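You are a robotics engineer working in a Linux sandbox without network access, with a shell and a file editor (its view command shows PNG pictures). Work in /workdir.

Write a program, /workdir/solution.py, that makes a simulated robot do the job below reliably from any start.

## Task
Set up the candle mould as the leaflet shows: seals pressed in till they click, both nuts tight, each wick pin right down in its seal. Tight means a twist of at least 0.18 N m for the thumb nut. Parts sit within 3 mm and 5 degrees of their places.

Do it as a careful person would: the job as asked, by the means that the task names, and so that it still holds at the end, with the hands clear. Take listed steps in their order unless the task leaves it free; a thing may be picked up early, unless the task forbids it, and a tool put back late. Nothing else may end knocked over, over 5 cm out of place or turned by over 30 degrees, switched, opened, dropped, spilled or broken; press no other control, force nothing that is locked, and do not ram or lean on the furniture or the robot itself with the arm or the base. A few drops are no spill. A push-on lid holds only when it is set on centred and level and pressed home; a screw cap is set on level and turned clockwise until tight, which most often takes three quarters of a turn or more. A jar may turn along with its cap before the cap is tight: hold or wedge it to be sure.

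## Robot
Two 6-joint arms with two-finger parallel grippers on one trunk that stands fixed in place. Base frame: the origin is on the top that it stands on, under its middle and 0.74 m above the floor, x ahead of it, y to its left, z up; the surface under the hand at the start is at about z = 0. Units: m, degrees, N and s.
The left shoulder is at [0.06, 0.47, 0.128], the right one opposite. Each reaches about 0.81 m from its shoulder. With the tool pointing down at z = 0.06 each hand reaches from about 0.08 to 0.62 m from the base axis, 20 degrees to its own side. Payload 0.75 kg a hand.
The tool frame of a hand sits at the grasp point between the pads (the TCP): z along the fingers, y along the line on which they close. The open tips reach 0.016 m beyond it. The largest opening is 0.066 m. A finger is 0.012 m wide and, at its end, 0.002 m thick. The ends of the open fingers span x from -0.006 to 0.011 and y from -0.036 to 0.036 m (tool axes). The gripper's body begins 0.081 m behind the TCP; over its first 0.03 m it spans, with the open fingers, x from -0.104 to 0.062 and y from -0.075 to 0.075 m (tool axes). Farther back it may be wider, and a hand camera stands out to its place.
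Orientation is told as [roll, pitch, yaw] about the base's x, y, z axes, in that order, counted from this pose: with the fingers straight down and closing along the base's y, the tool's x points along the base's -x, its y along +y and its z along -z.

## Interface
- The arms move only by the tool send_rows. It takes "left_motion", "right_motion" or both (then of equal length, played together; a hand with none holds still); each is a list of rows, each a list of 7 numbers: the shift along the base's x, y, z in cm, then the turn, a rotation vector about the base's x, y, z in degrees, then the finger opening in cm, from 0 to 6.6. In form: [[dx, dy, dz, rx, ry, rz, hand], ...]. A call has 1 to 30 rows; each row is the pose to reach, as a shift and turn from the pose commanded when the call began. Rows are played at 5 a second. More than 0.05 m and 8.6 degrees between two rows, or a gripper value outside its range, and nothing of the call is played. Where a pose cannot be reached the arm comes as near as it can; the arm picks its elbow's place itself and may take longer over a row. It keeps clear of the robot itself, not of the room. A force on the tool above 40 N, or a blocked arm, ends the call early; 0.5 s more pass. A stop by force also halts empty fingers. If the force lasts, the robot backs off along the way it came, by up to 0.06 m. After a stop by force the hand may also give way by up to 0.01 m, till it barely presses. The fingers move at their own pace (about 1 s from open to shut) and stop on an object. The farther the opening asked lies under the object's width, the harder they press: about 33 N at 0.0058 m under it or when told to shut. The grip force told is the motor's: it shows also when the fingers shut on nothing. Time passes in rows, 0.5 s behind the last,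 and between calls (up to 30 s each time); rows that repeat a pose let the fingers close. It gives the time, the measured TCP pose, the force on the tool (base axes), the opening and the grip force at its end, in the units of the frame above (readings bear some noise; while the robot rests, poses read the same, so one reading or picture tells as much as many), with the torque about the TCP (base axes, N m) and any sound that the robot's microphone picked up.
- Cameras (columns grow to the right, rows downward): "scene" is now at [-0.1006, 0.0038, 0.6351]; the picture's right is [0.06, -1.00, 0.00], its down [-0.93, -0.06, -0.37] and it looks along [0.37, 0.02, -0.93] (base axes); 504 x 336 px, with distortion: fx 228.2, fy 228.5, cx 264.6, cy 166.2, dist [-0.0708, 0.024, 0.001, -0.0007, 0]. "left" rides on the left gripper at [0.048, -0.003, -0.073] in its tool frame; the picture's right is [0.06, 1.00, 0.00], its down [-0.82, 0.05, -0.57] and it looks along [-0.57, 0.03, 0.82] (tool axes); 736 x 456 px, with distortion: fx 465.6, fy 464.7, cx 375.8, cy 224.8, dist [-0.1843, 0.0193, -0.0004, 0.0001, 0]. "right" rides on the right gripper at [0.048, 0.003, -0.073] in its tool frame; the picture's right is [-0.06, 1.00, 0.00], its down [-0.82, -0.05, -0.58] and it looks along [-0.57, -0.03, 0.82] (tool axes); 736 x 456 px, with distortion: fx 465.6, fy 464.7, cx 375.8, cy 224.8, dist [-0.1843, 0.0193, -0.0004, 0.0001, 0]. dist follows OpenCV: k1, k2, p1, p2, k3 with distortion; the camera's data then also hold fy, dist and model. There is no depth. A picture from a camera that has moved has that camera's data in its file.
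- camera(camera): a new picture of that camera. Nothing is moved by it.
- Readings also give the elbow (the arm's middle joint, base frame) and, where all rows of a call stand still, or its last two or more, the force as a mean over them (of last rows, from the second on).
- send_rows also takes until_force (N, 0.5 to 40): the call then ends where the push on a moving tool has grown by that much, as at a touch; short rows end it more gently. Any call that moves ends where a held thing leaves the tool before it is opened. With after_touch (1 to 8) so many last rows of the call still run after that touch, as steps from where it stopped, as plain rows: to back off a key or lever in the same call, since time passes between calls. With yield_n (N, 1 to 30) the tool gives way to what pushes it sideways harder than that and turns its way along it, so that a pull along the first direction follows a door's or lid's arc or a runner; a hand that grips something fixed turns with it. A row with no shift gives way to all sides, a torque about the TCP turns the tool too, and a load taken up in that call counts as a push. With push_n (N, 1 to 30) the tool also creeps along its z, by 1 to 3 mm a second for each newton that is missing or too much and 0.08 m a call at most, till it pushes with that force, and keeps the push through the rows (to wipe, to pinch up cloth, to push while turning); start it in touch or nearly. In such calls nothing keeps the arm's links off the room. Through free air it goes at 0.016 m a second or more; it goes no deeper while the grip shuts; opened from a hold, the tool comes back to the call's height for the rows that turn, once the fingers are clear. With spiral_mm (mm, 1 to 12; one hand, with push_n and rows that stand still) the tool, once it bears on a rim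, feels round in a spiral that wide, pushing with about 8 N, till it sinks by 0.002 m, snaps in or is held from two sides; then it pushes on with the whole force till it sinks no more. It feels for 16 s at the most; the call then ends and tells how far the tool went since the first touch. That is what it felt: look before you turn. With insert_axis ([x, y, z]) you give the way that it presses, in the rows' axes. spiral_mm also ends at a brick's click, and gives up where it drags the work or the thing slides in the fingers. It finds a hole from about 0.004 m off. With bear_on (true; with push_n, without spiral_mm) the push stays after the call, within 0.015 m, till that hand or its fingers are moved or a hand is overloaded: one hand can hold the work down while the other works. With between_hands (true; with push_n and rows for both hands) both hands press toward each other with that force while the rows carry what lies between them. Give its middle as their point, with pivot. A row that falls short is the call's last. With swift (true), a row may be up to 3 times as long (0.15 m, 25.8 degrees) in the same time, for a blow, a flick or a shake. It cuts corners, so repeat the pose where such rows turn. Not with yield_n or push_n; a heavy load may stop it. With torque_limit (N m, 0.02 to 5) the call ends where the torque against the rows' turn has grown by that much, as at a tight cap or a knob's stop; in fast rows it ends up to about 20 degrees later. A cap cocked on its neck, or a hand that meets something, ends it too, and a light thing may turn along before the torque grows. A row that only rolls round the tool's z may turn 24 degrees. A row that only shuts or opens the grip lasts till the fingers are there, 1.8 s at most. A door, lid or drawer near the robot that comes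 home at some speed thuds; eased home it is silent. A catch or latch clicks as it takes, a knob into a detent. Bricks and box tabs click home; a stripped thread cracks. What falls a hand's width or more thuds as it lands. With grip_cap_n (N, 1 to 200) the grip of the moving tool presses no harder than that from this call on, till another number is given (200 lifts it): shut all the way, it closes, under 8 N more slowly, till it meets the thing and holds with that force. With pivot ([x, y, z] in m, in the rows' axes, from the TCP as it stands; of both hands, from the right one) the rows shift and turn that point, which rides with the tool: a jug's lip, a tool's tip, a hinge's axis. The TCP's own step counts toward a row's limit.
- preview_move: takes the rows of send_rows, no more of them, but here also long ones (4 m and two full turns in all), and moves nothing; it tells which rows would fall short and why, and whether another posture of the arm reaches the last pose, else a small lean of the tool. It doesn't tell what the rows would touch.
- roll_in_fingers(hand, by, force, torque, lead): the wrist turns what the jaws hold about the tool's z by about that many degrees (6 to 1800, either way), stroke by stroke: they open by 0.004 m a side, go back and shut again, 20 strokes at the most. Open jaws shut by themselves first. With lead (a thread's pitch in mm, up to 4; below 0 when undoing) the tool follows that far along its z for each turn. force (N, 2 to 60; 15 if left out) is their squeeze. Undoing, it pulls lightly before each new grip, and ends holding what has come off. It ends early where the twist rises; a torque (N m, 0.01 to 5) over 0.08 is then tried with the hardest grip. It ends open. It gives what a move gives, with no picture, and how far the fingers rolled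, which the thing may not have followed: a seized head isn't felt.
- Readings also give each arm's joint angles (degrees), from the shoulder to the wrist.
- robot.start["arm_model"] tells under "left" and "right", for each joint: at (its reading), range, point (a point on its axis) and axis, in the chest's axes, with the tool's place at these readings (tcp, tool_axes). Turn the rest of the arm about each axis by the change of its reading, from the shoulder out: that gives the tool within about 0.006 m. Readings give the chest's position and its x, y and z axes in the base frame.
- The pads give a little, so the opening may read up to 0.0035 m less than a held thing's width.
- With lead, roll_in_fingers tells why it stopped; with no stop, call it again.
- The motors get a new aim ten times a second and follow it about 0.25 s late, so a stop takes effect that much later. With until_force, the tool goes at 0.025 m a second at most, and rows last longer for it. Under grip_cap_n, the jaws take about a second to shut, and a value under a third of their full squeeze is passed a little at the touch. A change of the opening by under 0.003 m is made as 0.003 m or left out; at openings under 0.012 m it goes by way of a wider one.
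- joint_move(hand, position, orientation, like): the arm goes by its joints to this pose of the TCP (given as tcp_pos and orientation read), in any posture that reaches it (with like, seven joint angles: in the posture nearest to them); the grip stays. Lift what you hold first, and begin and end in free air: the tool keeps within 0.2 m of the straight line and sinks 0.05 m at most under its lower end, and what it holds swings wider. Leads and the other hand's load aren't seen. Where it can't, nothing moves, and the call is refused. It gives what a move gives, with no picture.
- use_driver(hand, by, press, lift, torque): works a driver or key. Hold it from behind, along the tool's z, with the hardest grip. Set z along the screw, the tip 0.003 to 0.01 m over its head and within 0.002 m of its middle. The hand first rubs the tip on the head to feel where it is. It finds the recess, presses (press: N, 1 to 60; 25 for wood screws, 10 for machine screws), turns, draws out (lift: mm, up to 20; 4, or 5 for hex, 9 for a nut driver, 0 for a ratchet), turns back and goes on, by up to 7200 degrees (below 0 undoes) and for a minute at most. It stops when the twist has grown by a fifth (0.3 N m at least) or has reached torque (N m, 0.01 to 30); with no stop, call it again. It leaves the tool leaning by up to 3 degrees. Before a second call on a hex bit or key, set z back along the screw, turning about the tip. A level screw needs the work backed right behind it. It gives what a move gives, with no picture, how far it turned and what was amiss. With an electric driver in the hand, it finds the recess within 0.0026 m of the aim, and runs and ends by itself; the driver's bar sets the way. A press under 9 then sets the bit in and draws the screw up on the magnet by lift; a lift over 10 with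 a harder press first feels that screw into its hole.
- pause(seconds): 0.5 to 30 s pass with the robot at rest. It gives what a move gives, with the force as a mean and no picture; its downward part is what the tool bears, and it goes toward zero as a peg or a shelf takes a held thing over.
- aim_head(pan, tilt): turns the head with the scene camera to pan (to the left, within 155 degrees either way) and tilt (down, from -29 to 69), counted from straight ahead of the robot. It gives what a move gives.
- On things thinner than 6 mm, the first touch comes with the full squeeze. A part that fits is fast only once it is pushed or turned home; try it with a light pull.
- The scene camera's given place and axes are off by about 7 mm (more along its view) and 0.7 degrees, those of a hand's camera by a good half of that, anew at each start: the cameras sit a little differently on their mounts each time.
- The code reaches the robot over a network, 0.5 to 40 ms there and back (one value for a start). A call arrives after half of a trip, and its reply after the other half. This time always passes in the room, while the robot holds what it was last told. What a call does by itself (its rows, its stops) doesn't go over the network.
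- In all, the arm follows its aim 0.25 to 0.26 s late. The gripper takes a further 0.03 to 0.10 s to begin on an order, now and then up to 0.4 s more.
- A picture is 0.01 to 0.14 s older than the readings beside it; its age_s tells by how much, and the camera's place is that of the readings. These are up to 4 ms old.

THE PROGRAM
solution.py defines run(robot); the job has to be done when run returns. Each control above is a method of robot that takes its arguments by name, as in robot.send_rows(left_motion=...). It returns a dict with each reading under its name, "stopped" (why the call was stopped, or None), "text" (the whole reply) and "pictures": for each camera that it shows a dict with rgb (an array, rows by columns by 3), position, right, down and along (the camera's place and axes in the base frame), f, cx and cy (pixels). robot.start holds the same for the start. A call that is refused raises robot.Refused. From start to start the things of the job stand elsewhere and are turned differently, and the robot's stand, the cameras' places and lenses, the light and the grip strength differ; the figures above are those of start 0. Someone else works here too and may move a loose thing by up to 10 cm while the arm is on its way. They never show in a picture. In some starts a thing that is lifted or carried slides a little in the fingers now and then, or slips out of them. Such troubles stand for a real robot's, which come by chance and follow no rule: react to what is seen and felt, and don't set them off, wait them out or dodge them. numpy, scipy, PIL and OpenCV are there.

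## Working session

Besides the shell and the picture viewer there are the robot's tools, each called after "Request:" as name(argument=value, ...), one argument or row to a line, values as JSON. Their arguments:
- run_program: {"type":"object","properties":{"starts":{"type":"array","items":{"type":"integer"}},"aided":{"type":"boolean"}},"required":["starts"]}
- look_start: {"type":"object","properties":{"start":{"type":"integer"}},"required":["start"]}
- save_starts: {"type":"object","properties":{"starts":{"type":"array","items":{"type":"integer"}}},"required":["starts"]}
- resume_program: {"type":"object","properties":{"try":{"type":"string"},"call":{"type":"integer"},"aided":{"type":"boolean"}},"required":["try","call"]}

Start 0 reads:
time: 0.0
left_tcp_pos: [0.3256, 0.1365, 0.2481]
left_orientation: [0.7, 0.5, -0.2]
left_force: [0.6, 0.6, 0.0]
left_torque: [0.01, 0.0, -0.02]
left_opening: 0.0659
left_grip_force: 0.0
left_joint angles: [51.5, 14.4, 0.0, 67.1, 0.0, 99.3, 51.2]
left_elbow: [0.142, 0.367, 0.4041]
right_tcp_pos: [0.3955, -0.4699, 0.243]
right_orientation: [-0.1, 0.8, 0.2]
right_force: [0.7, -0.9, -0.9]
right_torque: [-0.03, 0.04, 0.05]
right_opening: 0.0659
right_grip_force: 0.1
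right_joint angles: [0.1, -3.9, 0.0, 91.8, -0.1, 93.0, -0.1]
right_elbow: [0.0991, -0.4699, 0.4311]
chest position: [0.0002, -0.0, 0.1281]
chest axes: [[1.0, 0.0, 0.0], [0.0, 1.0, 0.0], [0.0, 0.0, 1.0]]
head pan, tilt: [3.7, 68.2]
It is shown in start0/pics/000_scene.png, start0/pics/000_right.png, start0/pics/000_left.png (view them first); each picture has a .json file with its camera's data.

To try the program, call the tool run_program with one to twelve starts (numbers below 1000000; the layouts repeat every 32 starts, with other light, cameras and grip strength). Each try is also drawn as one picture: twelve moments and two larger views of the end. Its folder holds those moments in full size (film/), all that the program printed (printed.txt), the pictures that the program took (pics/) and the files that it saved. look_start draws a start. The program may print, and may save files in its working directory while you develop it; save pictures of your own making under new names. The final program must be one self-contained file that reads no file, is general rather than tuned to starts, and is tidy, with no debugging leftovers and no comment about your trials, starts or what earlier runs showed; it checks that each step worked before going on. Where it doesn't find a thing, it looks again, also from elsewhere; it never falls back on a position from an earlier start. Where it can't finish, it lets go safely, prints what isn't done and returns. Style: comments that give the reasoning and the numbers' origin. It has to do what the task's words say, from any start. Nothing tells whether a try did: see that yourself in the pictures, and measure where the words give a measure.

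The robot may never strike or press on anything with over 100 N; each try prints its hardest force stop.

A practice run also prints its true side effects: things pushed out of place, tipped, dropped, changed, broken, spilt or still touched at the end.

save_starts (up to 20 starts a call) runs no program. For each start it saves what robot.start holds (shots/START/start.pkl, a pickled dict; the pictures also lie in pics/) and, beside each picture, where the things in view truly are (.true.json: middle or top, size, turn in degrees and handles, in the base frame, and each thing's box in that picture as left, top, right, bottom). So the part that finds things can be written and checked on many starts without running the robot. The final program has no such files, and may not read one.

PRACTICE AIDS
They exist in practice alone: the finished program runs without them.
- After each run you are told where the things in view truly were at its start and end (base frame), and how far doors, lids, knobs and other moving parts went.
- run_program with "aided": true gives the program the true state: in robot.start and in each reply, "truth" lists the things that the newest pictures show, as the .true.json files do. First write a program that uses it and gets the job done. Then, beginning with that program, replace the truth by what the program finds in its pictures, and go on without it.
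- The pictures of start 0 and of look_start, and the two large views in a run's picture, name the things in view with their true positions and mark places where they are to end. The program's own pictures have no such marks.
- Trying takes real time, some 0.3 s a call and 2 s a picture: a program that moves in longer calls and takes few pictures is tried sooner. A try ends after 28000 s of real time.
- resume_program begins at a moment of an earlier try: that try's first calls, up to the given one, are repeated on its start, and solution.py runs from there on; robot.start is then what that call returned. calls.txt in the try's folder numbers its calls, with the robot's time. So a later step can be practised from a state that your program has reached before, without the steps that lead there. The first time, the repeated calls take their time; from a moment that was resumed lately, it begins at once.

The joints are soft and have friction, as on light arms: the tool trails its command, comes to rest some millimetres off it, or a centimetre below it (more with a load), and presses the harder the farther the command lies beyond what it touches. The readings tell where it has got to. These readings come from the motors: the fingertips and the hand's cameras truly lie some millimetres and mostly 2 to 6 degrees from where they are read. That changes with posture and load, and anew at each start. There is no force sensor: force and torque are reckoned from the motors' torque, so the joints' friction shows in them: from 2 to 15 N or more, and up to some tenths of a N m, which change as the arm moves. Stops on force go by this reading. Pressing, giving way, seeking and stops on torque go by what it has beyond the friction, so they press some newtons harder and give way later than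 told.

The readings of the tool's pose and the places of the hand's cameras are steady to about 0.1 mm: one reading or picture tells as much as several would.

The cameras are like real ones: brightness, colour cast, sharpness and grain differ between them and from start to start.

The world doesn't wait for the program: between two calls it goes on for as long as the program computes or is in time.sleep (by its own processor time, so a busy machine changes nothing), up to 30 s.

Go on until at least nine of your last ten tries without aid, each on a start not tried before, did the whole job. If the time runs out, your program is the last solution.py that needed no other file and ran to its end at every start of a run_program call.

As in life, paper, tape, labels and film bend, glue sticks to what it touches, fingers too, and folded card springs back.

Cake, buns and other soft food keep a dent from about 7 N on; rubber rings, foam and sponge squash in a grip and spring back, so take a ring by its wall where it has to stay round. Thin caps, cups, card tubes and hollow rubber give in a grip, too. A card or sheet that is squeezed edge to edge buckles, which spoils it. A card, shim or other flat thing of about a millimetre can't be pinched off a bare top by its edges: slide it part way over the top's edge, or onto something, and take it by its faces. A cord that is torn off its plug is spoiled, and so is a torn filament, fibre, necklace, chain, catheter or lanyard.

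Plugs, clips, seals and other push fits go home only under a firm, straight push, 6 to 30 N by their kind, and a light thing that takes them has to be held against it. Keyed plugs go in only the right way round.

```bash
cd /workdir; ls -laR . | head -50; cat start0/pics/*.json | head -200; nproc; free -g; python3 -V
```

```text
.:
total 16
drwxr-xr-x  4 agent agent 4096 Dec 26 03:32 .
drwxr-xr-x 22 root  root  4096 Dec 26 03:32 ..
drwxr-xr-x  2 agent agent 4096 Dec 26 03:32 pics
drwxr-xr-x  3 agent agent 4096 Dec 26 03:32 start0

./pics:
total 8
drwxr-xr-x 2 agent agent 4096 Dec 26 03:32 .
drwxr-xr-x 4 agent agent 4096 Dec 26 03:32 ..

./start0:
total 12
drwxr-xr-x 3 agent agent 4096 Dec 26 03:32 .
drwxr-xr-x 4 agent agent 4096 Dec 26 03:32 ..
drwxr-xr-x 2 agent agent 4096 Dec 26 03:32 pics

./start0/pics:
total 1032
drwxr-xr-x 2 agent agent   4096 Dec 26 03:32 .
drwxr-xr-x 3 agent agent   4096 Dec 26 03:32 ..
-rw-r--r-- 1 agent agent    276 Jan  1  1970 000_left.json
-rw-r--r-- 1 agent agent 382303 Jan  1  1970 000_left.png
-rw-r--r-- 1 agent agent    279 Jan  1  1970 000_right.json
-rw-r--r-- 1 agent agent 397713 Jan  1  1970 000_right.png
-rw-r--r-- 1 agent agent    276 Jan  1  1970 000_scene.json
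-rw-r--r-- 1 agent agent 247368 Jan  1  1970 000_scene.png
{"position": [0.2794, 0.1334, 0.3218], "right": [-0.0561, 0.9983, 0.012], "down": [0.8229, 0.0394, 0.5669], "along": [0.5655, 0.0417, -0.8237], "f": 465.6, "cx": 375.8, "cy": 224.8, "fy": 464.7, "dist": [-0.1843, 0.0193, -0.0004, 0.0001, 0], "model": "radial", "age_s": 0.042}{"position": [0.3492, -0.4667, 0.3158], "right": [0.0565, 0.9984, -0.0028], "down": [0.8254, -0.0452, 0.5628], "along": [0.5617, -0.0341, -0.8266], "f": 465.6, "cx": 375.8, "cy": 224.8, "fy": 464.7, "dist": [-0.1843, 0.0193, -0.0004, 0.0001, 0], "model": "radial", "age_s": 0.05}{"position": [-0.1006, 0.0038, 0.6351], "right": [0.0644, -0.9979, 0.0], "down": [-0.9268, -0.0598, -0.3707], "along": [0.3699, 0.0239, -0.9288], "f": 228.2, "cx": 264.6, "cy": 166.2, "fy": 228.5, "dist": [-0.0708, 0.024, 0.001, -0.0007, 0], "model": "radial", "age_s": 0.053}2
               total        used        free      shared  buff/cache   available
Mem:               3           0           3           0           0           3
Swap:              0           0           0
Python 3.13.15
```

View /workdir/start0/pics/000_scene.png

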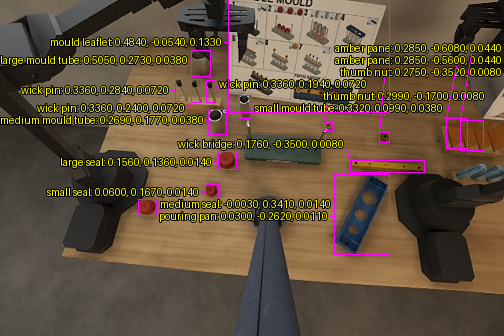

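View /workdir/start0/pics/000_right.png

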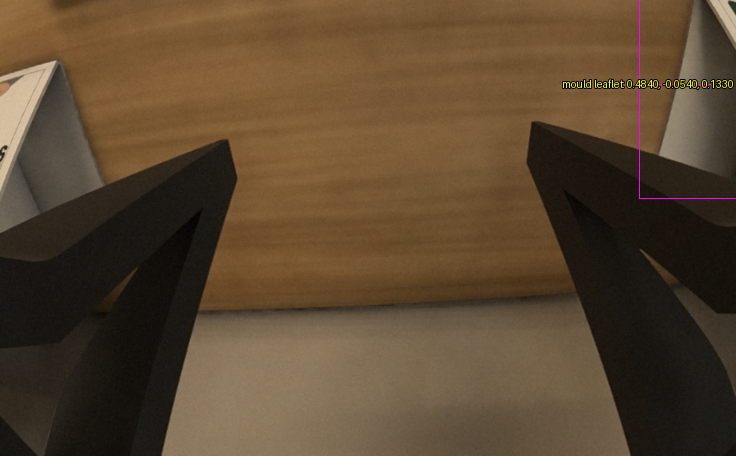

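View /workdir/start0/pics/000_left.png

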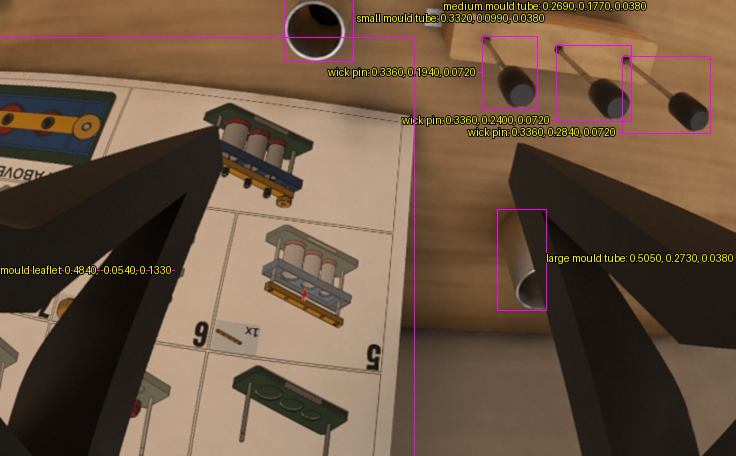

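Request:
save_starts(
  starts=[0,1,2,3,4,5,6,7,8,9,10,11,12,13,14,15],
)

```text
shots/0: start.pkl, pics/000_scene.true.json, pics/000_right.true.json, pics/000_left.true.json
shots/1: start.pkl, pics/000_scene.true.json, pics/000_right.true.json, pics/000_left.true.json
shots/2: start.pkl, pics/000_scene.true.json, pics/000_right.true.json, pics/000_left.true.json
shots/3: start.pkl, pics/000_scene.true.json, pics/000_right.true.json, pics/000_left.true.json
shots/4: start.pkl, pics/000_scene.true.json, pics/000_right.true.json, pics/000_left.true.json
shots/5: start.pkl, pics/000_scene.true.json, pics/000_right.true.json, pics/000_left.true.json
shots/6: start.pkl, pics/000_scene.true.json, pics/000_right.true.json, pics/000_left.true.json
shots/7: start.pkl, pics/000_scene.true.json, pics/000_right.true.json, pics/000_left.true.json
shots/8: start.pkl, pics/000_scene.true.json, pics/000_right.true.json, pics/000_left.true.json
shots/9: start.pkl, pics/000_scene.true.json, pics/000_right.true.json, pics/000_left.true.json
shots/10: start.pkl, pics/000_scene.true.json, pics/000_right.true.json, pics/000_left.true.json
shots/11: start.pkl, pics/000_scene.true.json, pics/000_right.true.json, pics/000_left.true.json
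shots/12: start.pkl, pics/000_scene.true.json, pics/000_right.true.json, pics/000_left.true.json
shots/13: start.pkl, pics/000_scene.true.json, pics/000_right.true.json, pics/000_left.true.json
shots/14: start.pkl, pics/000_scene.true.json, pics/000_right.true.json, pics/000_left.true.json
shots/15: start.pkl, pics/000_scene.true.json, pics/000_right.true.json, pics/000_left.true.json
```

Request:
look_start(
  start=1,
)

```text
time: 0.0
left_tcp_pos: [0.3434, 0.0798, 0.2467]
left_orientation: [0.8, 0.6, -0.3]
left_force: [0.5, -0.4, 0.0]
left_torque: [-0.02, 0.0, -0.01]
left_opening: 0.066
left_grip_force: 0.1
left_joint angles: [54.0, 29.2, 0.0, 44.2, 0.0, 107.6, 53.6]
left_elbow: [0.1761, 0.31, 0.361]
right_tcp_pos: [0.3011, -0.1847, 0.275]
right_orientation: [-0.6, 0.6, 0.3]
right_force: [0.0, 0.1, -1.6]
right_torque: [0.02, -0.01, 0.01]
right_opening: 0.066
right_grip_force: 0.1
right_joint angles: [49.8, 4.1, 0.0, 75.9, 0.1, 100.8, 49.4]
right_elbow: [0.1119, -0.4079, 0.423]
chest position: [0.0001, -0.0, 0.128]
chest axes: [[1.0, 0.0004, 0.0], [-0.0004, 1.0, 0.0], [0.0, 0.0, 1.0]]
head pan, tilt: [-10.6, 56.7]
pictures: runs/002_start1/pics/000_scene.png, runs/002_start1/pics/000_right.png, runs/002_start1/pics/000_left.png
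```

```bash
cd /workdir; ls -R shots/0 runs; cat shots/0/pics/000_scene.true.json; echo; python3 -c "
import pickle
d=pickle.load(open('shots/0/start.pkl','rb'))
for k,v in d.items():
    if k=='pictures':
        for c,p in v.items(): print(c,{a:(b if a!='rgb' else b.shape) for a,b in p.items()})
    else: print(k,':',v)
"; pip list 2>/dev/null
```

```text
runs:
002_start1

runs/002_start1:
pics

runs/002_start1/pics:
000_left.json
000_left.png
000_right.json
000_right.png
000_scene.json
000_scene.png

shots/0:
pics
start.pkl

shots/0/pics:
000_left.json
000_left.png
000_left.true.json
000_right.json
000_right.png
000_right.true.json
000_scene.json
000_scene.png
000_scene.true.json
{"time_s": 0.0, "things": [{"name": "small mould tube", "centre": [0.332, 0.099, 0.038], "size": [0.032, 0.032, 0.075], "yaw": -56.0, "tilt": 0, "foot_top_z": [0.0, 0.075], "box": [239, 95, 251, 118]}, {"name": "medium mould tube", "centre": [0.269, 0.177, 0.038], "size": [0.04, 0.04, 0.075], "yaw": 49.0, "tilt": 0, "foot_top_z": [0.0, 0.075], "box": [208, 109, 226, 134]}, {"name": "large mould tube", "centre": [0.505, 0.273, 0.038], "size": [0.048, 0.048, 0.075], "yaw": 147.0, "tilt": 0, "foot_top_z": [0.0, 0.075], "box": [191, 50, 210, 76]}, {"name": "pouring pan", "centre": [0.03, -0.262, 0.011], "size": [0.222, 0.058, 0.022], "yaw": -29.0, "tilt": 0, "foot_top_z": [0.0, 0.022], "box": [334, 174, 389, 254]}, {"name": "wick bridge", "centre": [0.176, -0.35, 0.008], "size": [0.222, 0.018, 0.016], "yaw": -90.0, "tilt": 0, "foot_top_z": [0.0, 0.016], "box": [350, 160, 424, 172]}, {"name": "wick pin", "centre": [0.336, 0.284, 0.072], "size": [0.014, 0.014, 0.133], "yaw": -90.0, "tilt": 1, "foot_top_z": [0.005, 0.138], "box": [175, 79, 187, 101]}, {"name": "wick pin", "centre": [0.336, 0.24, 0.072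], "size": [0.014, 0.014, 0.133], "yaw": -90.0, "tilt": 1, "foot_top_z": [0.005, 0.138], "box": [191, 79, 201, 102]}, {"name": "wick pin", "centre": [0.336, 0.194, 0.072], "size": [0.014, 0.014, 0.133], "yaw": -90.0, "tilt": 1, "foot_top_z": [0.005, 0.138], "box": [206, 80, 215, 102]}, {"name": "small seal", "centre": [0.06, 0.167, 0.014], "size": [0.034, 0.034, 0.027], "yaw": 89.0, "tilt": 0, "foot_top_z": [0.0, 0.027], "box": [205, 184, 218, 197]}, {"name": "medium seal", "centre": [-0.003, 0.341, 0.014], "size": [0.042, 0.042, 0.027], "yaw": -164.0, "tilt": 0, "foot_top_z": [0.0, 0.027], "box": [138, 199, 156, 215]}, {"name": "large seal", "centre": [0.156, 0.136, 0.014], "size": [0.05, 0.05, 0.027], "yaw": -25.0, "tilt": 0, "foot_top_z": [0.0, 0.027], "box": [218, 151, 236, 169]}, {"name": "thumb nut", "centre": [0.299, -0.17, 0.008], "size": [0.028, 0.028, 0.016], "yaw": 157.0, "tilt": 0, "foot_top_z": [0.0, 0.016], "box": [323, 122, 332, 130]}, {"name": "thumb nut", "centre": [0.275, -0.352, 0.008], "size": [0.028, 0.028, 0.016], "yaw": 80.0, "tilt": 0, "foot_top_z": [0.0, 0.016], "box": [379, 132, 389, 142]}, {"name": "amber pane", "centre": [0.285, -0.56, 0.044], "size": [0.071, 0.003, 0.078], "yaw": 0.0, "tilt": 2, "foot_top_z": [0.005, 0.083], "box": [446, 118, 467, 148]}, {"name": "amber pane", "centre": [0.285, -0.608, 0.044], "size": [0.071, 0.003, 0.078], "yaw": 0.0, "tilt": 2, "foot_top_z": [0.005, 0.083], "box": [460, 120, 483, 150]}, {"name": "mould leaflet", "centre": [0.484, -0.054, 0.133], "size": [0.42, 0.193, 0.265], "yaw": -95.0, "tilt": 0, "foot_top_z": [0.0, 0.265], "box": [228, -10, 389, 112]}]}
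stopped : None
text : time: 0.0
left_tcp_pos: [0.3256, 0.1365, 0.2481]
left_orientation: [0.7, 0.5, -0.2]
left_force: [0.6, 0.6, 0.0]
left_torque: [0.01, 0.0, -0.02]
left_opening: 0.0659
left_grip_force: 0.0
left_joint angles: [51.5, 14.4, 0.0, 67.1, 0.0, 99.3, 51.2]
left_elbow: [0.142, 0.367, 0.4041]
right_tcp_pos: [0.3955, -0.4699, 0.243]
right_orientation: [-0.1, 0.8, 0.2]
right_force: [0.7, -0.9, -0.9]
right_torque: [-0.03, 0.04, 0.05]
right_opening: 0.0659
right_grip_force: 0.1
right_joint angles: [0.1, -3.9, 0.0, 91.8, -0.1, 93.0, -0.1]
right_elbow: [0.0991, -0.4699, 0.4311]
chest position: [0.0002, -0.0, 0.1281]
chest axes: [[1.0, 0.0, 0.0], [0.0, 1.0, 0.0], [0.0, 0.0, 1.0]]
head pan, tilt: [3.7, 68.2]
time : 0.0
left_tcp_pos : [0.3256, 0.1365, 0.2481]
left_orientation : [0.7, 0.5, -0.2]
left_force : [0.6, 0.6, 0.0]
left_torque : [0.01, 0.0, -0.02]
left_opening : 0.0659
left_grip_force : 0.0
left_joint angles : [51.5, 14.4, 0.0, 67.1, 0.0, 99.3, 51.2]
left_elbow : [0.142, 0.367, 0.4041]
right_tcp_pos : [0.3955, -0.4699, 0.243]
right_orientation : [-0.1, 0.8, 0.2]
right_force : [0.7, -0.9, -0.9]
right_torque : [-0.03, 0.04, 0.05]
right_opening : 0.0659
right_grip_force : 0.1
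right_joint angles : [0.1, -3.9, 0.0, 91.8, -0.1, 93.0, -0.1]
right_elbow : [0.0991, -0.4699, 0.4311]
chest position : [0.0002, -0.0, 0.1281]
chest axes : [[1.0, 0.0, 0.0], [0.0, 1.0, 0.0], [0.0, 0.0, 1.0]]
head pan, tilt : [3.7, 68.2]
scene {'position': array([-0.1006,  0.0038,  0.6351]), 'right': array([ 0.0644, -0.9979,  0.    ]), 'down': array([-0.9268, -0.0598, -0.3707]), 'along': array([ 0.3699,  0.0239, -0.9288]), 'f': 228.2, 'cx': 264.6, 'cy': 166.2, 'fy': 228.5, 'dist': array([-0.0708,  0.024 ,  0.001 , -0.0007,  0.    ]), 'model': 'radial', 'age_s': 0.053, 'rgb': (336, 504, 3)}
right {'position': array([ 0.3492, -0.4667,  0.3158]), 'right': array([ 0.0565,  0.9984, -0.0028]), 'down': array([ 0.8254, -0.0452,  0.5628]), 'along': array([ 0.5617, -0.0341, -0.8266]), 'f': 465.6, 'cx': 375.8, 'cy': 224.8, 'fy': 464.7, 'dist': array([-1.843e-01,  1.930e-02, -4.000e-04,  1.000e-04,  0.000e+00]), 'model': 'radial', 'age_s': 0.05, 'rgb': (456, 736, 3)}
left {'position': array([0.2794, 0.1334, 0.3218]), 'right': array([-0.0561,  0.9983,  0.012 ]), 'down': array([0.8229, 0.0394, 0.5669]), 'along': array([ 0.5655,  0.0417, -0.8237]), 'f': 465.6, 'cx': 375.8, 'cy': 224.8, 'fy': 464.7, 'dist': array([-1.843e-01,  1.930e-02, -4.000e-04,  1.000e-04,  0.000e+00]), 'model': 'radial', 'age_s': 0.042, 'rgb': (456, 736, 3)}
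arm_model : {'left': {'at': [51.46, 14.4, 0.0, 67.15, 0.03, 99.31, 51.22], 'range': [[-175.0, 175.0], [-104.0, 70.0], [0.0, 0.0], [2.0, 178.0], [-175.0, 175.0], [-105.0, 126.0], [-175.0, 175.0]], 'point': [[0.06, 0.47, -0.048], [0.06, 0.47, 0.0], [0.06, 0.47, 0.0], [0.1424, 0.3665, 0.2758], [0.2657, 0.2118, 0.3052], [0.3273, 0.1344, 0.3199], [0.3263, 0.1356, 0.2152]], 'axis': [[0.0, 0.0, -1.0], [0.7822, 0.6231, 0.0], [0.0, 0.0, 0.0], [0.7822, 0.6231, 0.0], [-0.6163, 0.7737, -0.147], [0.7822, 0.623, -0.0005], [0.0097, -0.0114, 0.9999]], 'slides': [False, False, False, False, False, False, False], 'tcp': [0.3255, 0.1367, 0.1202], 'tool_axes': [[-1.0, 0.0035, 0.009], [0.0036, 0.9999, 0.0114], [-0.0089, 0.0114, -0.9999]]}, 'right': {'at': [0.1, -3.95, 0.0, 91.82, -0.12, 92.97, -0.14], 'range': [[-175.0, 175.0], [-104.0, 70.0], [0.0, 0.0], [2.0, 178.0], [-175.0, 175.0], [-105.0, 126.0], [-175.0, 175.0]], 'point': [[0.06, -0.47, -0.048], [0.06, -0.47, 0.0], [0.06, -0.47, 0.0], [0.0988, -0.4699, 0.3034], [0.2986, -0.4696, 0.3109], [0.3985, -0.4694, 0.3146], [0.397, -0.4697, 0.2098]], 'axis': [[0.0, 0.0, 1.0], [-0.0017, 1.0, 0.0], [0.0, 0.0, 0.0], [-0.0017, 1.0, 0.0], [0.9993, 0.0017, 0.0372], [-0.0016, 1.0, -0.0021], [-0.0146, -0.0021, -0.9999]], 'slides': [False, False, False, False, False, False, False], 'tcp': [0.3957, -0.4699, 0.1149], 'tool_axes': [[-0.9999, -0.0032, 0.0138], [-0.0032, 1.0, -0.0021], [-0.0138, -0.0021, -0.9999]]}}
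```

View /workdir/runs/002_start1/pics/000_scene.png

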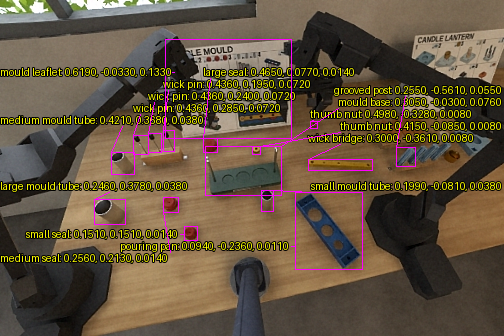

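```bash
cd /workdir; mkdir -p v; cat > mont.py <<'E'
import sys,cv2,numpy as np
def mont(files,out,cols,scale=1.0):
    ims=[cv2.resize(cv2.imread(f),None,fx=scale,fy=scale,interpolation=cv2.INTER_CUBIC if scale>1 else cv2.INTER_AREA) for f in files]
    h=max(i.shape[0] for i in ims); w=max(i.shape[1] for i in ims)
    rows=(len(ims)+cols-1)//cols
    M=np.zeros((rows*h,cols*w,3),np.uint8)
    for k,i in enumerate(ims):
        i=i.copy(); cv2.putText(i,files[k][-34:],(4,14),0,0.45,(0,255,255),1)
        M[k//cols*h:k//cols*h+i.shape[0],k%cols*w:k%cols*w+i.shape[1]]=i
    cv2.imwrite(out,M)
if __name__=='__main__':
    mont(sys.argv[4:],sys.argv[1],int(sys.argv[2]),float(sys.argv[3]))
E
python3 mont.py v/a.png 1 3 shots/0/pics/000_scene.png
python3 mont.py v/b.png 4 1 $(for i in $(seq 0 15); do echo shots/$i/pics/000_scene.png; done)
python3 - <<'E'
import json,pickle
for s in range(16):
    th={}
    for c in ['scene','left','right']:
        for t in json.load(open(f'/workdir/shots/{s}/pics/000_{c}.true.json'))['things']:
            th[(t['name'],tuple(t['centre']))]=t
    d=pickle.load(open(f'/workdir/shots/{s}/start.pkl','rb'))
    print(s,d['left_tcp_pos'],d['right_tcp_pos'],d['head pan, tilt'])
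    if s<3:
        for k,t in th.items(): print('   ',t['name'],t['centre'],t['size'],t['yaw'],[ (a,b) for a,b in t.items() if a not in('name','centre','size','yaw','box','foot_top_z')])
E
```

```text
0 [0.3256, 0.1365, 0.2481] [0.3955, -0.4699, 0.243] [3.7, 68.2]
    small mould tube [0.332, 0.099, 0.038] [0.032, 0.032, 0.075] -56.0 [('tilt', 0)]
    medium mould tube [0.269, 0.177, 0.038] [0.04, 0.04, 0.075] 49.0 [('tilt', 0)]
    large mould tube [0.505, 0.273, 0.038] [0.048, 0.048, 0.075] 147.0 [('tilt', 0)]
    pouring pan [0.03, -0.262, 0.011] [0.222, 0.058, 0.022] -29.0 [('tilt', 0)]
    wick bridge [0.176, -0.35, 0.008] [0.222, 0.018, 0.016] -90.0 [('tilt', 0)]
    wick pin [0.336, 0.284, 0.072] [0.014, 0.014, 0.133] -90.0 [('tilt', 1)]
    wick pin [0.336, 0.24, 0.072] [0.014, 0.014, 0.133] -90.0 [('tilt', 1)]
    wick pin [0.336, 0.194, 0.072] [0.014, 0.014, 0.133] -90.0 [('tilt', 1)]
    small seal [0.06, 0.167, 0.014] [0.034, 0.034, 0.027] 89.0 [('tilt', 0)]
    medium seal [-0.003, 0.341, 0.014] [0.042, 0.042, 0.027] -164.0 [('tilt', 0)]
    large seal [0.156, 0.136, 0.014] [0.05, 0.05, 0.027] -25.0 [('tilt', 0)]
    thumb nut [0.299, -0.17, 0.008] [0.028, 0.028, 0.016] 157.0 [('tilt', 0)]
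    thumb nut [0.275, -0.352, 0.008] [0.028, 0.028, 0.016] 80.0 [('tilt', 0)]
    amber pane [0.285, -0.56, 0.044] [0.071, 0.003, 0.078] 0.0 [('tilt', 2)]
    amber pane [0.285, -0.608, 0.044] [0.071, 0.003, 0.078] 0.0 [('tilt', 2)]
    mould leaflet [0.484, -0.054, 0.133] [0.42, 0.193, 0.265] -95.0 [('tilt', 0)]
1 [0.3434, 0.0798, 0.2467] [0.3011, -0.1847, 0.275] [-10.6, 56.7]
    small mould tube [0.199, -0.081, 0.038] [0.032, 0.032, 0.075] -69.0 [('tilt', 0)]
    medium mould tube [0.421, 0.368, 0.038] [0.04, 0.04, 0.075] 117.0 [('tilt', 0)]
    large mould tube [0.246, 0.378, 0.038] [0.048, 0.048, 0.075] 168.0 [('tilt', 0)]
    pouring pan [0.094, -0.236, 0.011] [0.222, 0.058, 0.022] 21.0 [('tilt', 0)]
    wick bridge [0.3, -0.361, 0.008] [0.222, 0.018, 0.016] -104.0 [('tilt', 0)]
    wick pin [0.436, 0.285, 0.072] [0.014, 0.014, 0.133] -90.0 [('tilt', 1)]
    wick pin [0.436, 0.24, 0.072] [0.014, 0.014, 0.133] -90.0 [('tilt', 1)]
    wick pin [0.436, 0.195, 0.072] [0.014, 0.014, 0.133] -90.0 [('tilt', 1)]
    small seal [0.151, 0.151, 0.014] [0.034, 0.034, 0.027] 31.0 [('tilt', 0)]
    medium seal [0.256, 0.213, 0.014] [0.042, 0.042, 0.027] -136.0 [('tilt', 0)]
    large seal [0.465, 0.077, 0.014] [0.05, 0.05, 0.027] 20.0 [('tilt', 0)]
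    thumb nut [0.415, -0.085, 0.008] [0.028, 0.028, 0.016] 163.0 [('tilt', 0)]
    thumb nut [0.498, -0.328, 0.008] [0.028, 0.028, 0.016] 39.0 [('tilt', 0)]
    mould base [0.305, -0.03, 0.076] [0.23, 0.08, 0.152] -90.0 [('tilt', 0)]
    mould leaflet [0.619, -0.033, 0.133] [0.42, 0.193, 0.265] -91.0 [('tilt', 0)]
    grooved post [0.255, -0.561, 0.055] [0.016, 0.016, 0.1] 90.0 [('tilt', 0)]
2 [0.3161, 0.2737, 0.3287] [0.2869, -0.035, 0.2469] [2.5, 60.5]
    small mould tube [0.159, 0.336, 0.038] [0.032, 0.032, 0.075] -17.0 [('tilt', 0)]
    medium mould tube [0.187, 0.211, 0.038] [0.04, 0.04, 0.075] -103.0 [('tilt', 0)]
    large mould tube [0.321, 0.467, 0.038] [0.048, 0.048, 0.075] -119.0 [('tilt', 0)]
    pouring pan [0.147, -0.234, 0.011] [0.222, 0.058, 0.022] -27.0 [('tilt', 0)]
    wick bridge [0.316, -0.24, 0.008] [0.222, 0.018, 0.016] -84.0 [('tilt', 0)]
    wick pin [0.435, 0.335, 0.072] [0.014, 0.014, 0.133] -90.0 [('tilt', 1)]
    wick pin [0.436, 0.29, 0.072] [0.014, 0.014, 0.133] -90.0 [('tilt', 1)]
    wick pin [0.436, 0.245, 0.072] [0.014, 0.014, 0.133] -90.0 [('tilt', 1)]
    small seal [0.295, 0.215, 0.014] [0.034, 0.034, 0.027] 10.0 [('tilt', 0)]
    medium seal [0.359, 0.382, 0.014] [0.042, 0.042, 0.027] 72.0 [('tilt', 0)]
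    large seal [0.163, 0.113, 0.014] [0.05, 0.05, 0.027] -10.0 [('tilt', 0)]
    thumb nut [0.375, -0.143, 0.008] [0.028, 0.028, 0.016] 120.0 [('tilt', 0)]
    thumb nut [0.436, -0.34, 0.008] [0.028, 0.028, 0.016] -2.0 [('tilt', 0)]
    mould base [0.305, 0.02, 0.076] [0.23, 0.08, 0.152] -90.0 [('tilt', 0)]
    mould leaflet [0.581, 0.062, 0.133] [0.42, 0.193, 0.265] -91.0 [('tilt', 0)]
3 [0.2742, 0.0907, 0.2802] [0.3186, -0.1516, 0.2483] [-0.7, 62.2]
4 [0.3302, 0.1249, 0.2474] [0.3292, -0.1251, 0.2472] [-0.7, 61.1]
5 [0.2843, 0.2105, 0.2844] [0.3008, -0.4704, 0.3249] [8.1, 54.0]
6 [0.3044, 0.179, 0.2484] [0.3499, -0.0525, 0.2466] [0.9, 50.0]
7 [0.2809, 0.3643, 0.3123] [0.3008, -0.4704, 0.325] [7.0, 63.6]
8 [0.2708, 0.0993, 0.284] [0.326, -0.1346, 0.2479] [-4.7, 64.7]
9 [0.2704, 0.3199, 0.3346] [0.3006, -0.4703, 0.3252] [7.6, 56.5]
10 [0.3033, 0.1827, 0.3006] [0.3456, -0.0714, 0.2471] [-10.7, 54.7]
11 [0.2838, 0.212, 0.3171] [0.3481, -0.0596, 0.2469] [3.0, 55.0]
12 [0.2999, 0.1864, 0.2487] [0.3492, -0.0535, 0.2466] [-0.2, 52.7]
13 [0.3074, 0.173, 0.2479] [0.3342, -0.1104, 0.2478] [-11.8, 59.0]
14 [0.3417, 0.0877, 0.2475] [0.3277, -0.131, 0.2692] [2.8, 60.2]
15 [0.3059, 0.1776, 0.291] [0.3325, -0.1193, 0.2731] [-6.1, 64.1]
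```

View /workdir/v/a.png

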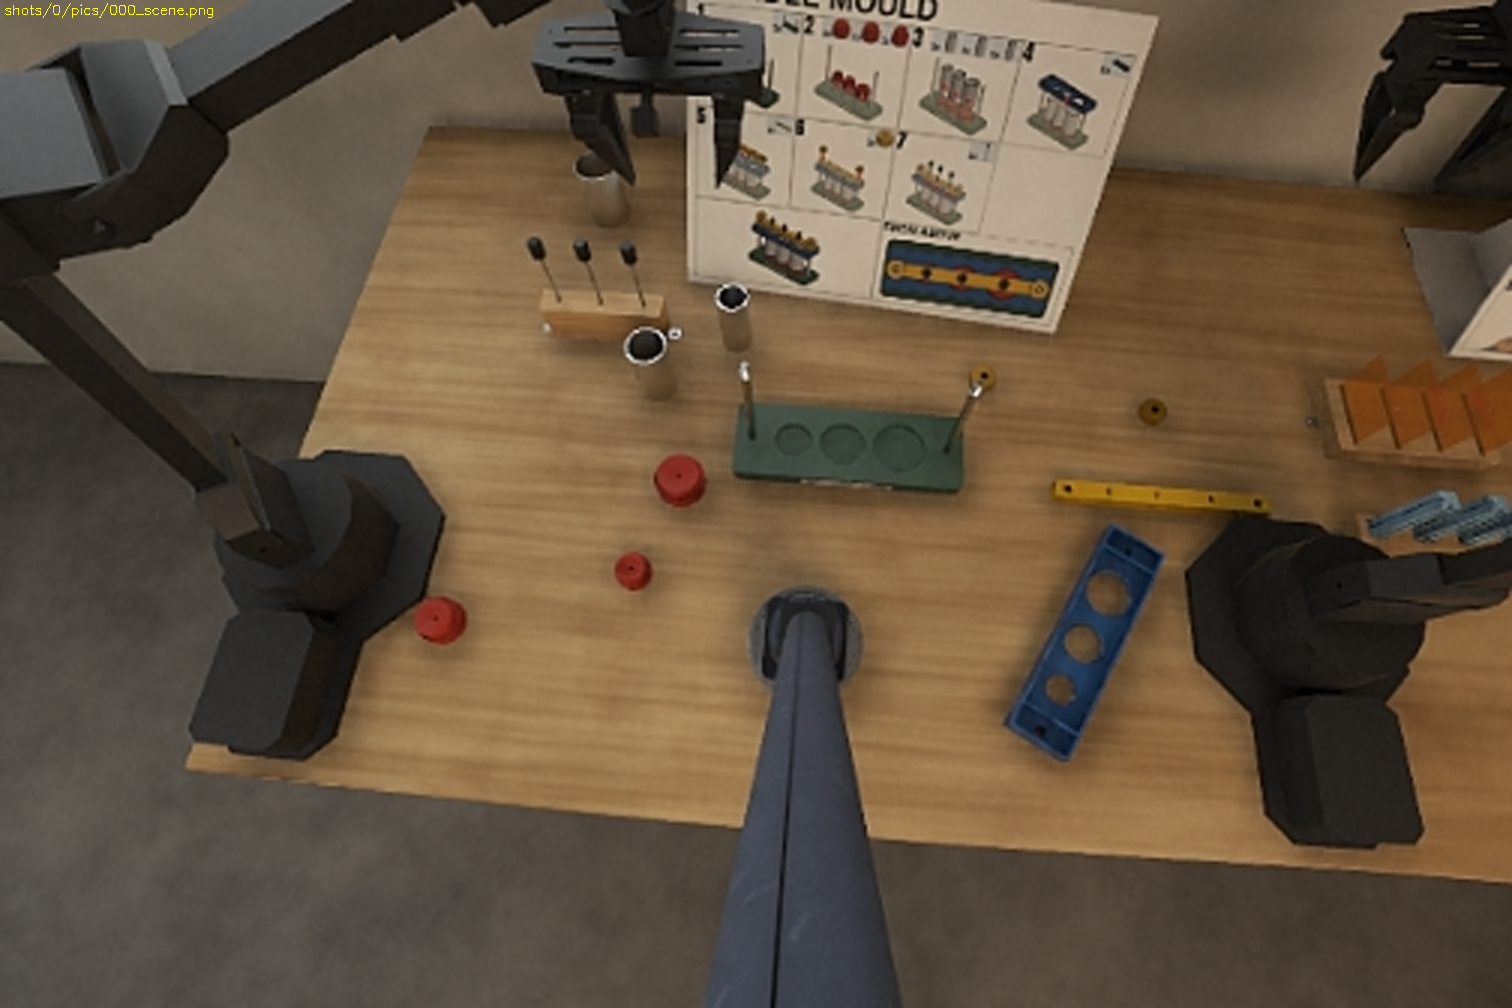

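View /workdir/v/b.png

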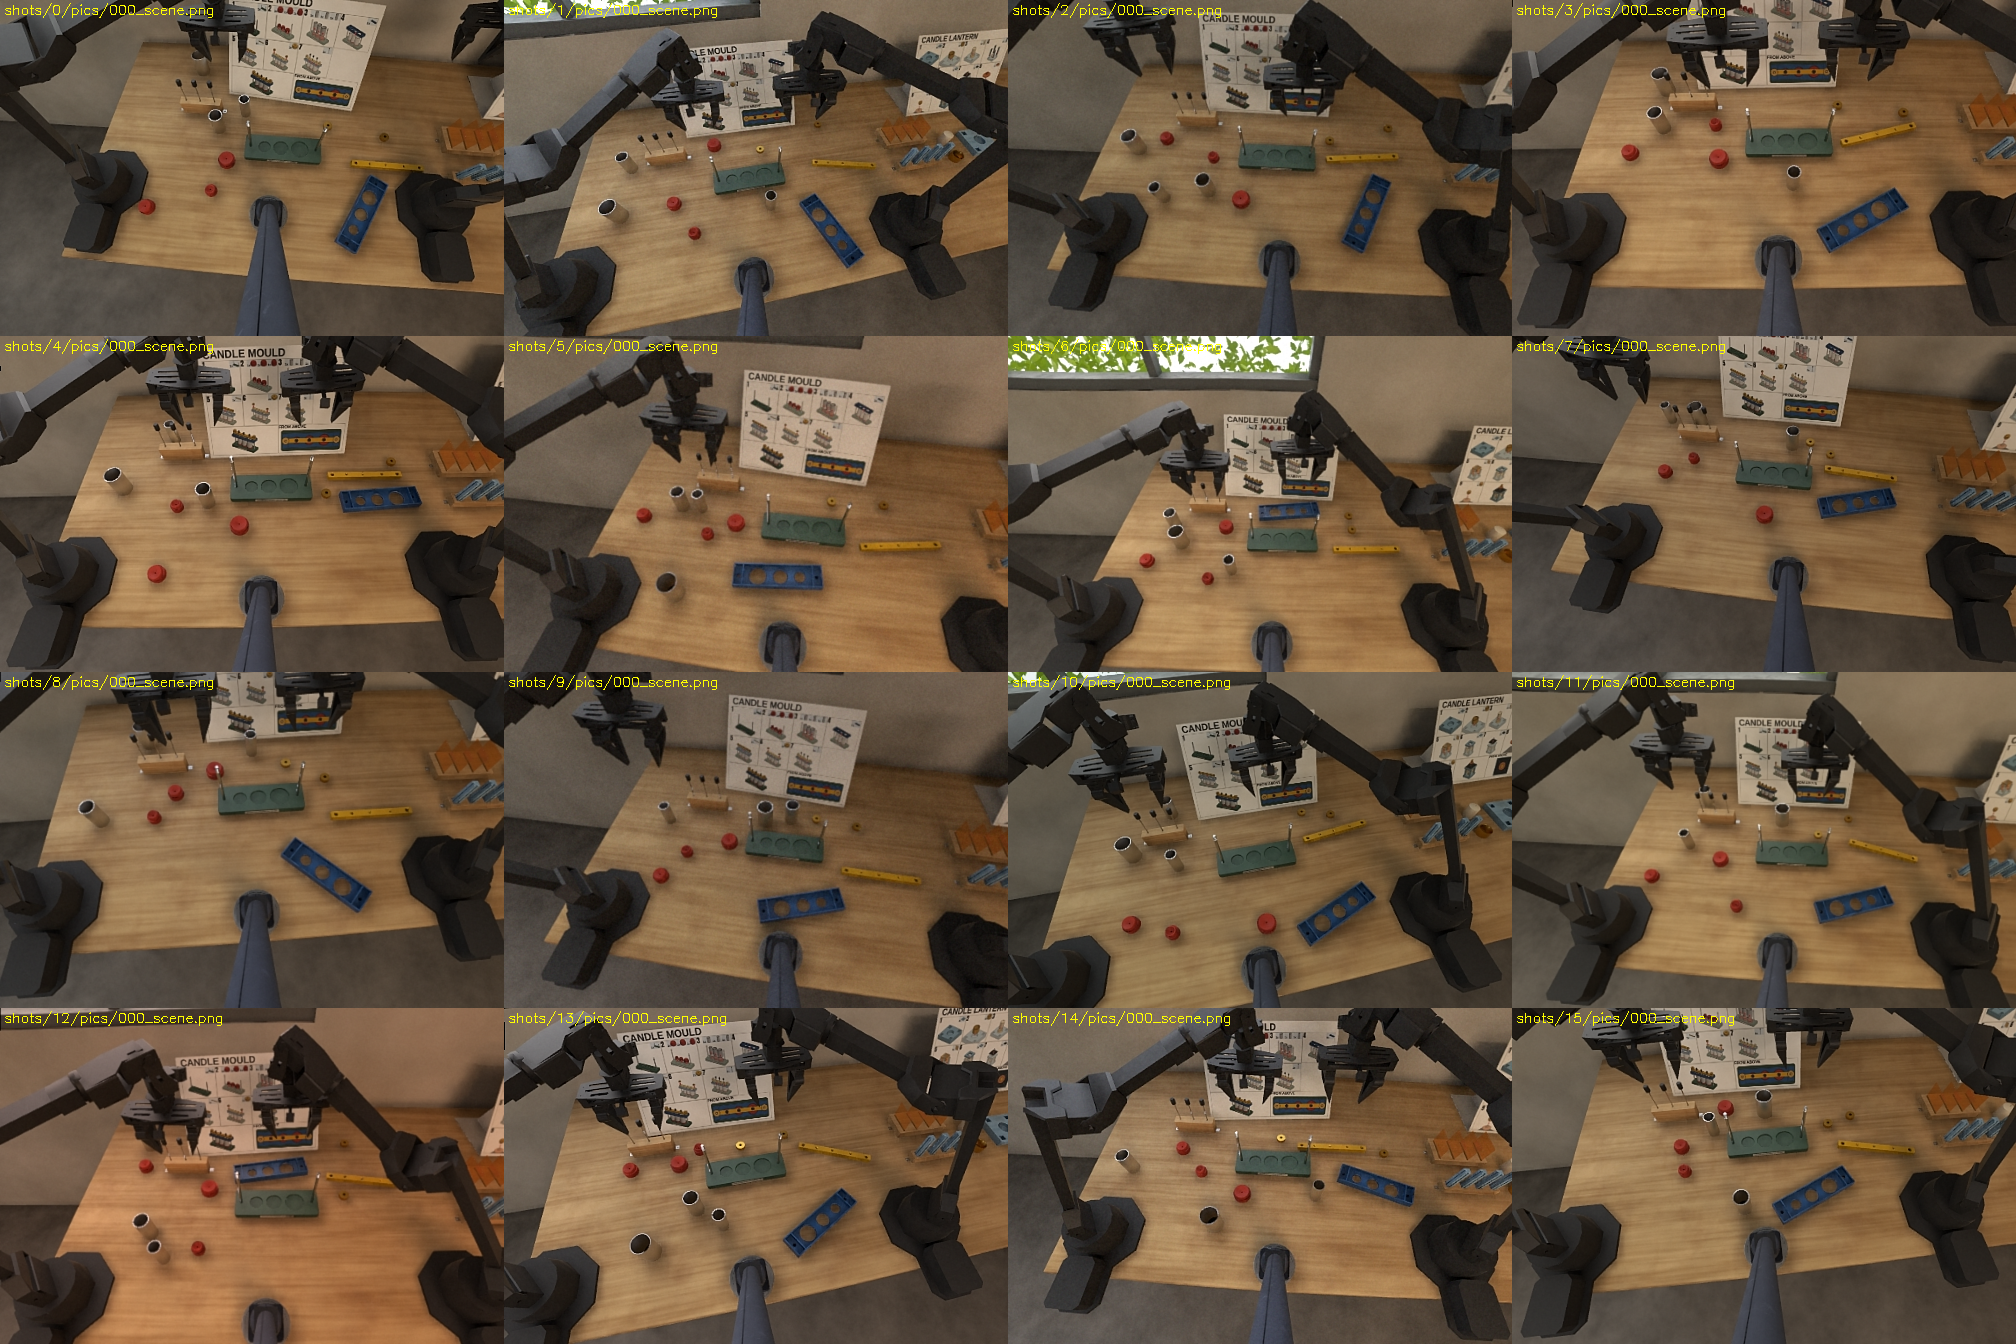

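Request:
save_starts(
  starts=[16,17,18,19,20,21,22,23,24,25,26,27,28,29,30,31],
)

```text
shots/16: start.pkl, pics/000_scene.true.json, pics/000_right.true.json, pics/000_left.true.json
shots/17: start.pkl, pics/000_scene.true.json, pics/000_right.true.json, pics/000_left.true.json
shots/18: start.pkl, pics/000_scene.true.json, pics/000_right.true.json, pics/000_left.true.json
shots/19: start.pkl, pics/000_scene.true.json, pics/000_right.true.json, pics/000_left.true.json
shots/20: start.pkl, pics/000_scene.true.json, pics/000_right.true.json, pics/000_left.true.json
shots/21: start.pkl, pics/000_scene.true.json, pics/000_right.true.json, pics/000_left.true.json
shots/22: start.pkl, pics/000_scene.true.json, pics/000_right.true.json, pics/000_left.true.json
shots/23: start.pkl, pics/000_scene.true.json, pics/000_right.true.json, pics/000_left.true.json
shots/24: start.pkl, pics/000_scene.true.json, pics/000_right.true.json, pics/000_left.true.json
shots/25: start.pkl, pics/000_scene.true.json, pics/000_right.true.json, pics/000_left.true.json
shots/26: start.pkl, pics/000_scene.true.json, pics/000_right.true.json, pics/000_left.true.json
shots/27: start.pkl, pics/000_scene.true.json, pics/000_right.true.json, pics/000_left.true.json
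shots/28: start.pkl, pics/000_scene.true.json, pics/000_right.true.json, pics/000_left.true.json
shots/29: start.pkl, pics/000_scene.true.json, pics/000_right.true.json, pics/000_left.true.json
shots/30: start.pkl, pics/000_scene.true.json, pics/000_right.true.json, pics/000_left.true.json
shots/31: start.pkl, pics/000_scene.true.json, pics/000_right.true.json, pics/000_left.true.json
```

```bash
cd /workdir; cat > solution.py <<'E'
import numpy as np, pickle, os, sys
from scipy.spatial.transform import Rotation as Rot
R0=np.diag([-1.,1,-1])
def rpy(r,p,y): return Rot.from_euler('xyz',[r,p,y],degrees=True).as_matrix()@R0
class B:
    def __init__(s,robot): s.r=robot; s.last=robot.start; s.log=[]
    def pose(s,h): return np.array(s.last[h+'_tcp_pos']), rpy(*s.last[h+'_orientation'])
    def go(s,h,p,R,g=6.6):
        p0,Rc=s.pose(h); d=np.array(p)-p0; w=Rot.from_matrix(R@Rc.T).as_rotvec(degrees=True)
        n=int(max(np.linalg.norm(d)/0.03,np.linalg.norm(w)/7,1))+1
        rows=[[*(d*100*k/n),*(w*k/n),g] for k in range(1,n+1)]
        s.last=s.r.send_rows(**{h+'_motion':[[float(x) for x in r] for r in rows]})
        print(h,'goal',np.round(p,4),'got',s.last[h+'_tcp_pos'],s.last[h+'_orientation'],s.last['stopped'],s.last[h+'_force'], list(s.last.get('pictures',{}).keys()))
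    def cam(s,c):
        r=s.r.camera(camera=c); return r
def run(robot):
    print(os.getcwd(), sys.version, [a for a in dir(robot) if not a.startswith('_')])
    b=B(robot)
    T={}
    for t in robot.start['truth']: T.setdefault(t['name'],[]).append(t)
    print(robot.start['truth'])
    L=np.array(T['mould leaflet'][0]['centre'])
    b.go('left',[0.3,0.35,0.3],rpy(0,0,0))
    print(b.last['text']); print(b.last.keys())
    r=b.cam('scene'); print(r.keys()); print(r['text'])
    for dy,z in [(0.1,0.3),(-0.1,0.3),(-0.1,0.22),(0.1,0.22)]:
        b.go('right',[L[0]-0.17,L[1]+dy,z],rpy(0,-25,0))
        b.cam('right')
    print(robot.preview_move(right_motion=[[0,0,10,0,0,0,6.6],[50,0,0,0,0,0,6.6]]))
E
```

```text
(no output)
```

Request:
run_program(
  starts=[5],
  aided=true,
)

```text
start 5: the program crashed; ended at 0 s after 0 calls; force stops 0; side effects: none; picture: runs/004_start5/film.png
truly, at the start (base frame, m): small mould tube middle [0.344, 0.274, 0.038], turned -72.0 degrees; medium mould tube middle [0.345, 0.334, 0.038], turned -81.0 degrees; large mould tube middle [0.09, 0.273, 0.038], turned -67.0 degrees; pouring pan middle [0.161, 0.027, 0.011], turned 95.0 degrees; wick bridge middle [0.283, -0.297, 0.008], turned -82.0 degrees; wick pin middle [0.436, 0.284, 0.072], turned -90.0 degrees; wick pin middle [0.436, 0.24, 0.072], turned -90.0 degrees; wick pin middle [0.436, 0.194, 0.072], turned -90.0 degrees; small seal middle [0.258, 0.233, 0.014], turned 84.0 degrees; medium seal middle [0.293, 0.437, 0.014], turned 92.0 degrees; large seal middle [0.302, 0.161, 0.014], turned 30.0 degrees; thumb nut middle [0.41, -0.111, 0.008], turned 52.0 degrees; thumb nut middle [0.416, -0.268, 0.008], turned 37.0 degrees; grooved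 post middle [0.255, -0.561, 0.055], turned 90.0 degrees; grooved post middle [0.255, -0.607, 0.055], turned 90.0 degrees; amber pane middle [0.385, -0.56, 0.044], turned 0.0 degrees
truly, at the end (base frame, m): small mould tube middle [0.344, 0.274, 0.038], turned -72.0 degrees; medium mould tube middle [0.345, 0.334, 0.038], turned -81.0 degrees; large mould tube middle [0.09, 0.273, 0.038], turned -67.0 degrees; pouring pan middle [0.161, 0.027, 0.011], turned 95.0 degrees; wick bridge middle [0.283, -0.297, 0.008], turned -82.0 degrees; wick pin middle [0.436, 0.284, 0.072], turned -90.0 degrees; wick pin middle [0.436, 0.24, 0.072], turned -90.0 degrees; wick pin middle [0.436, 0.194, 0.072], turned -90.0 degrees; small seal middle [0.258, 0.233, 0.014], turned 84.0 degrees; medium seal middle [0.293, 0.437, 0.014], turned 92.0 degrees; large seal middle [0.302, 0.161, 0.014], turned 30.0 degrees; thumb nut middle [0.41, -0.111, 0.008], turned 52.0 degrees; thumb nut middle [0.416, -0.268, 0.008], turned 37.0 degrees; grooved post middle [0.255, -0.561, 0.055], turned 90.0 degrees; grooved post middle [0.255, -0.607, 0.055], turned 90.0 degrees; amber pane middle [0.385, -0.56, 0.044], turned 0.0 degrees
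d tube', 'centre': [0.345, 0.334, 0.038], 'size': [0.04, 0.04, 0.075], 'yaw': -81.0, 'tilt': 0, 'foot_top_z': [0.0, 0.075]}, {'name': 'large mould tube', 'centre': [0.09, 0.273, 0.038], 'size': [0.048, 0.048, 0.075], 'yaw': -67.0, 'tilt': 0, 'foot_top_z': [0.0, 0.075]}, {'name': 'pouring pan', 'centre': [0.161, 0.027, 0.011], 'size': [0.222, 0.058, 0.022], 'yaw': 95.0, 'tilt': 0, 'foot_top_z': [0.0, 0.022]}, {'name': 'wick bridge', 'centre': [0.283, -0.297, 0.008], 'size': [0.222, 0.018, 0.016], 'yaw': -82.0, 'tilt': 0, 'foot_top_z': [0.0, 0.016]}, {'name': 'wick pin', 'centre': [0.436, 0.284, 0.072], 'size': [0.014, 0.014, 0.133], 'yaw': -90.0, 'tilt': 1, 'foot_top_z': [0.005, 0.138]}, {'name': 'wick pin', 'centre': [0.436, 0.24, 0.072], 'size': [0.014, 0.014, 0.133], 'yaw': -90.0, 'tilt': 1, 'foot_top_z': [0.005, 0.138]}, {'name': 'wick pin', 'centre': [0.436, 0.194, 0.072], 'size': [0.014, 0.014, 0.133], 'yaw': -90.0, 'tilt': 1, 'foot_top_z': [0.005, 0.138]}, {'name': 'small seal', 'centre': [0.258, 0.233, 0.014], 'size': [0.034, 0.034, 0.027], 'yaw': 84.0, 'tilt': 0, 'foot_top_z': [0.0, 0.027]}, {'name': 'medium seal', 'centre': [0.293, 0.437, 0.014], 'size': [0.042, 0.042, 0.027], 'yaw': 92.0, 'tilt': 0, 'foot_top_z': [0.0, 0.027]}, {'name': 'large seal', 'centre': [0.302, 0.161, 0.014], 'size': [0.05, 0.05, 0.027], 'yaw': 30.0, 'tilt': 0, 'foot_top_z': [0.0, 0.027]}, {'name': 'thumb nut', 'centre': [0.41, -0.111, 0.008], 'size': [0.028, 0.028, 0.016], 'yaw': 52.0, 'tilt': 0, 'foot_top_z': [0.0, 0.016]}, {'name': 'thumb nut', 'centre': [0.416, -0.268, 0.008], 'size': [0.028, 0.028, 0.016], 'yaw': 37.0, 'tilt': 0, 'foot_top_z': [0.0, 0.016]}, {'name': 'grooved post', 'centre': [0.255, -0.561, 0.055], 'size': [0.016, 0.016, 0.1], 'yaw': 90.0, 'tilt': 0, 'foot_top_z':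 [0.005, 0.105]}, {'name': 'grooved post', 'centre': [0.255, -0.607, 0.055], 'size': [0.016, 0.016, 0.1], 'yaw': 90.0, 'tilt': 0, 'foot_top_z': [0.005, 0.105]}, {'name': 'amber pane', 'centre': [0.385, -0.56, 0.044], 'size': [0.071, 0.003, 0.078], 'yaw': 0.0, 'tilt': 2, 'foot_top_z': [0.005, 0.083]}]
Traceback (most recent call last):
  File "solution.py", line 22, in run
    L=np.array(T['mould leaflet'][0]['centre'])
               ~^^^^^^^^^^^^^^^^^
KeyError: 'mould leaflet'
```

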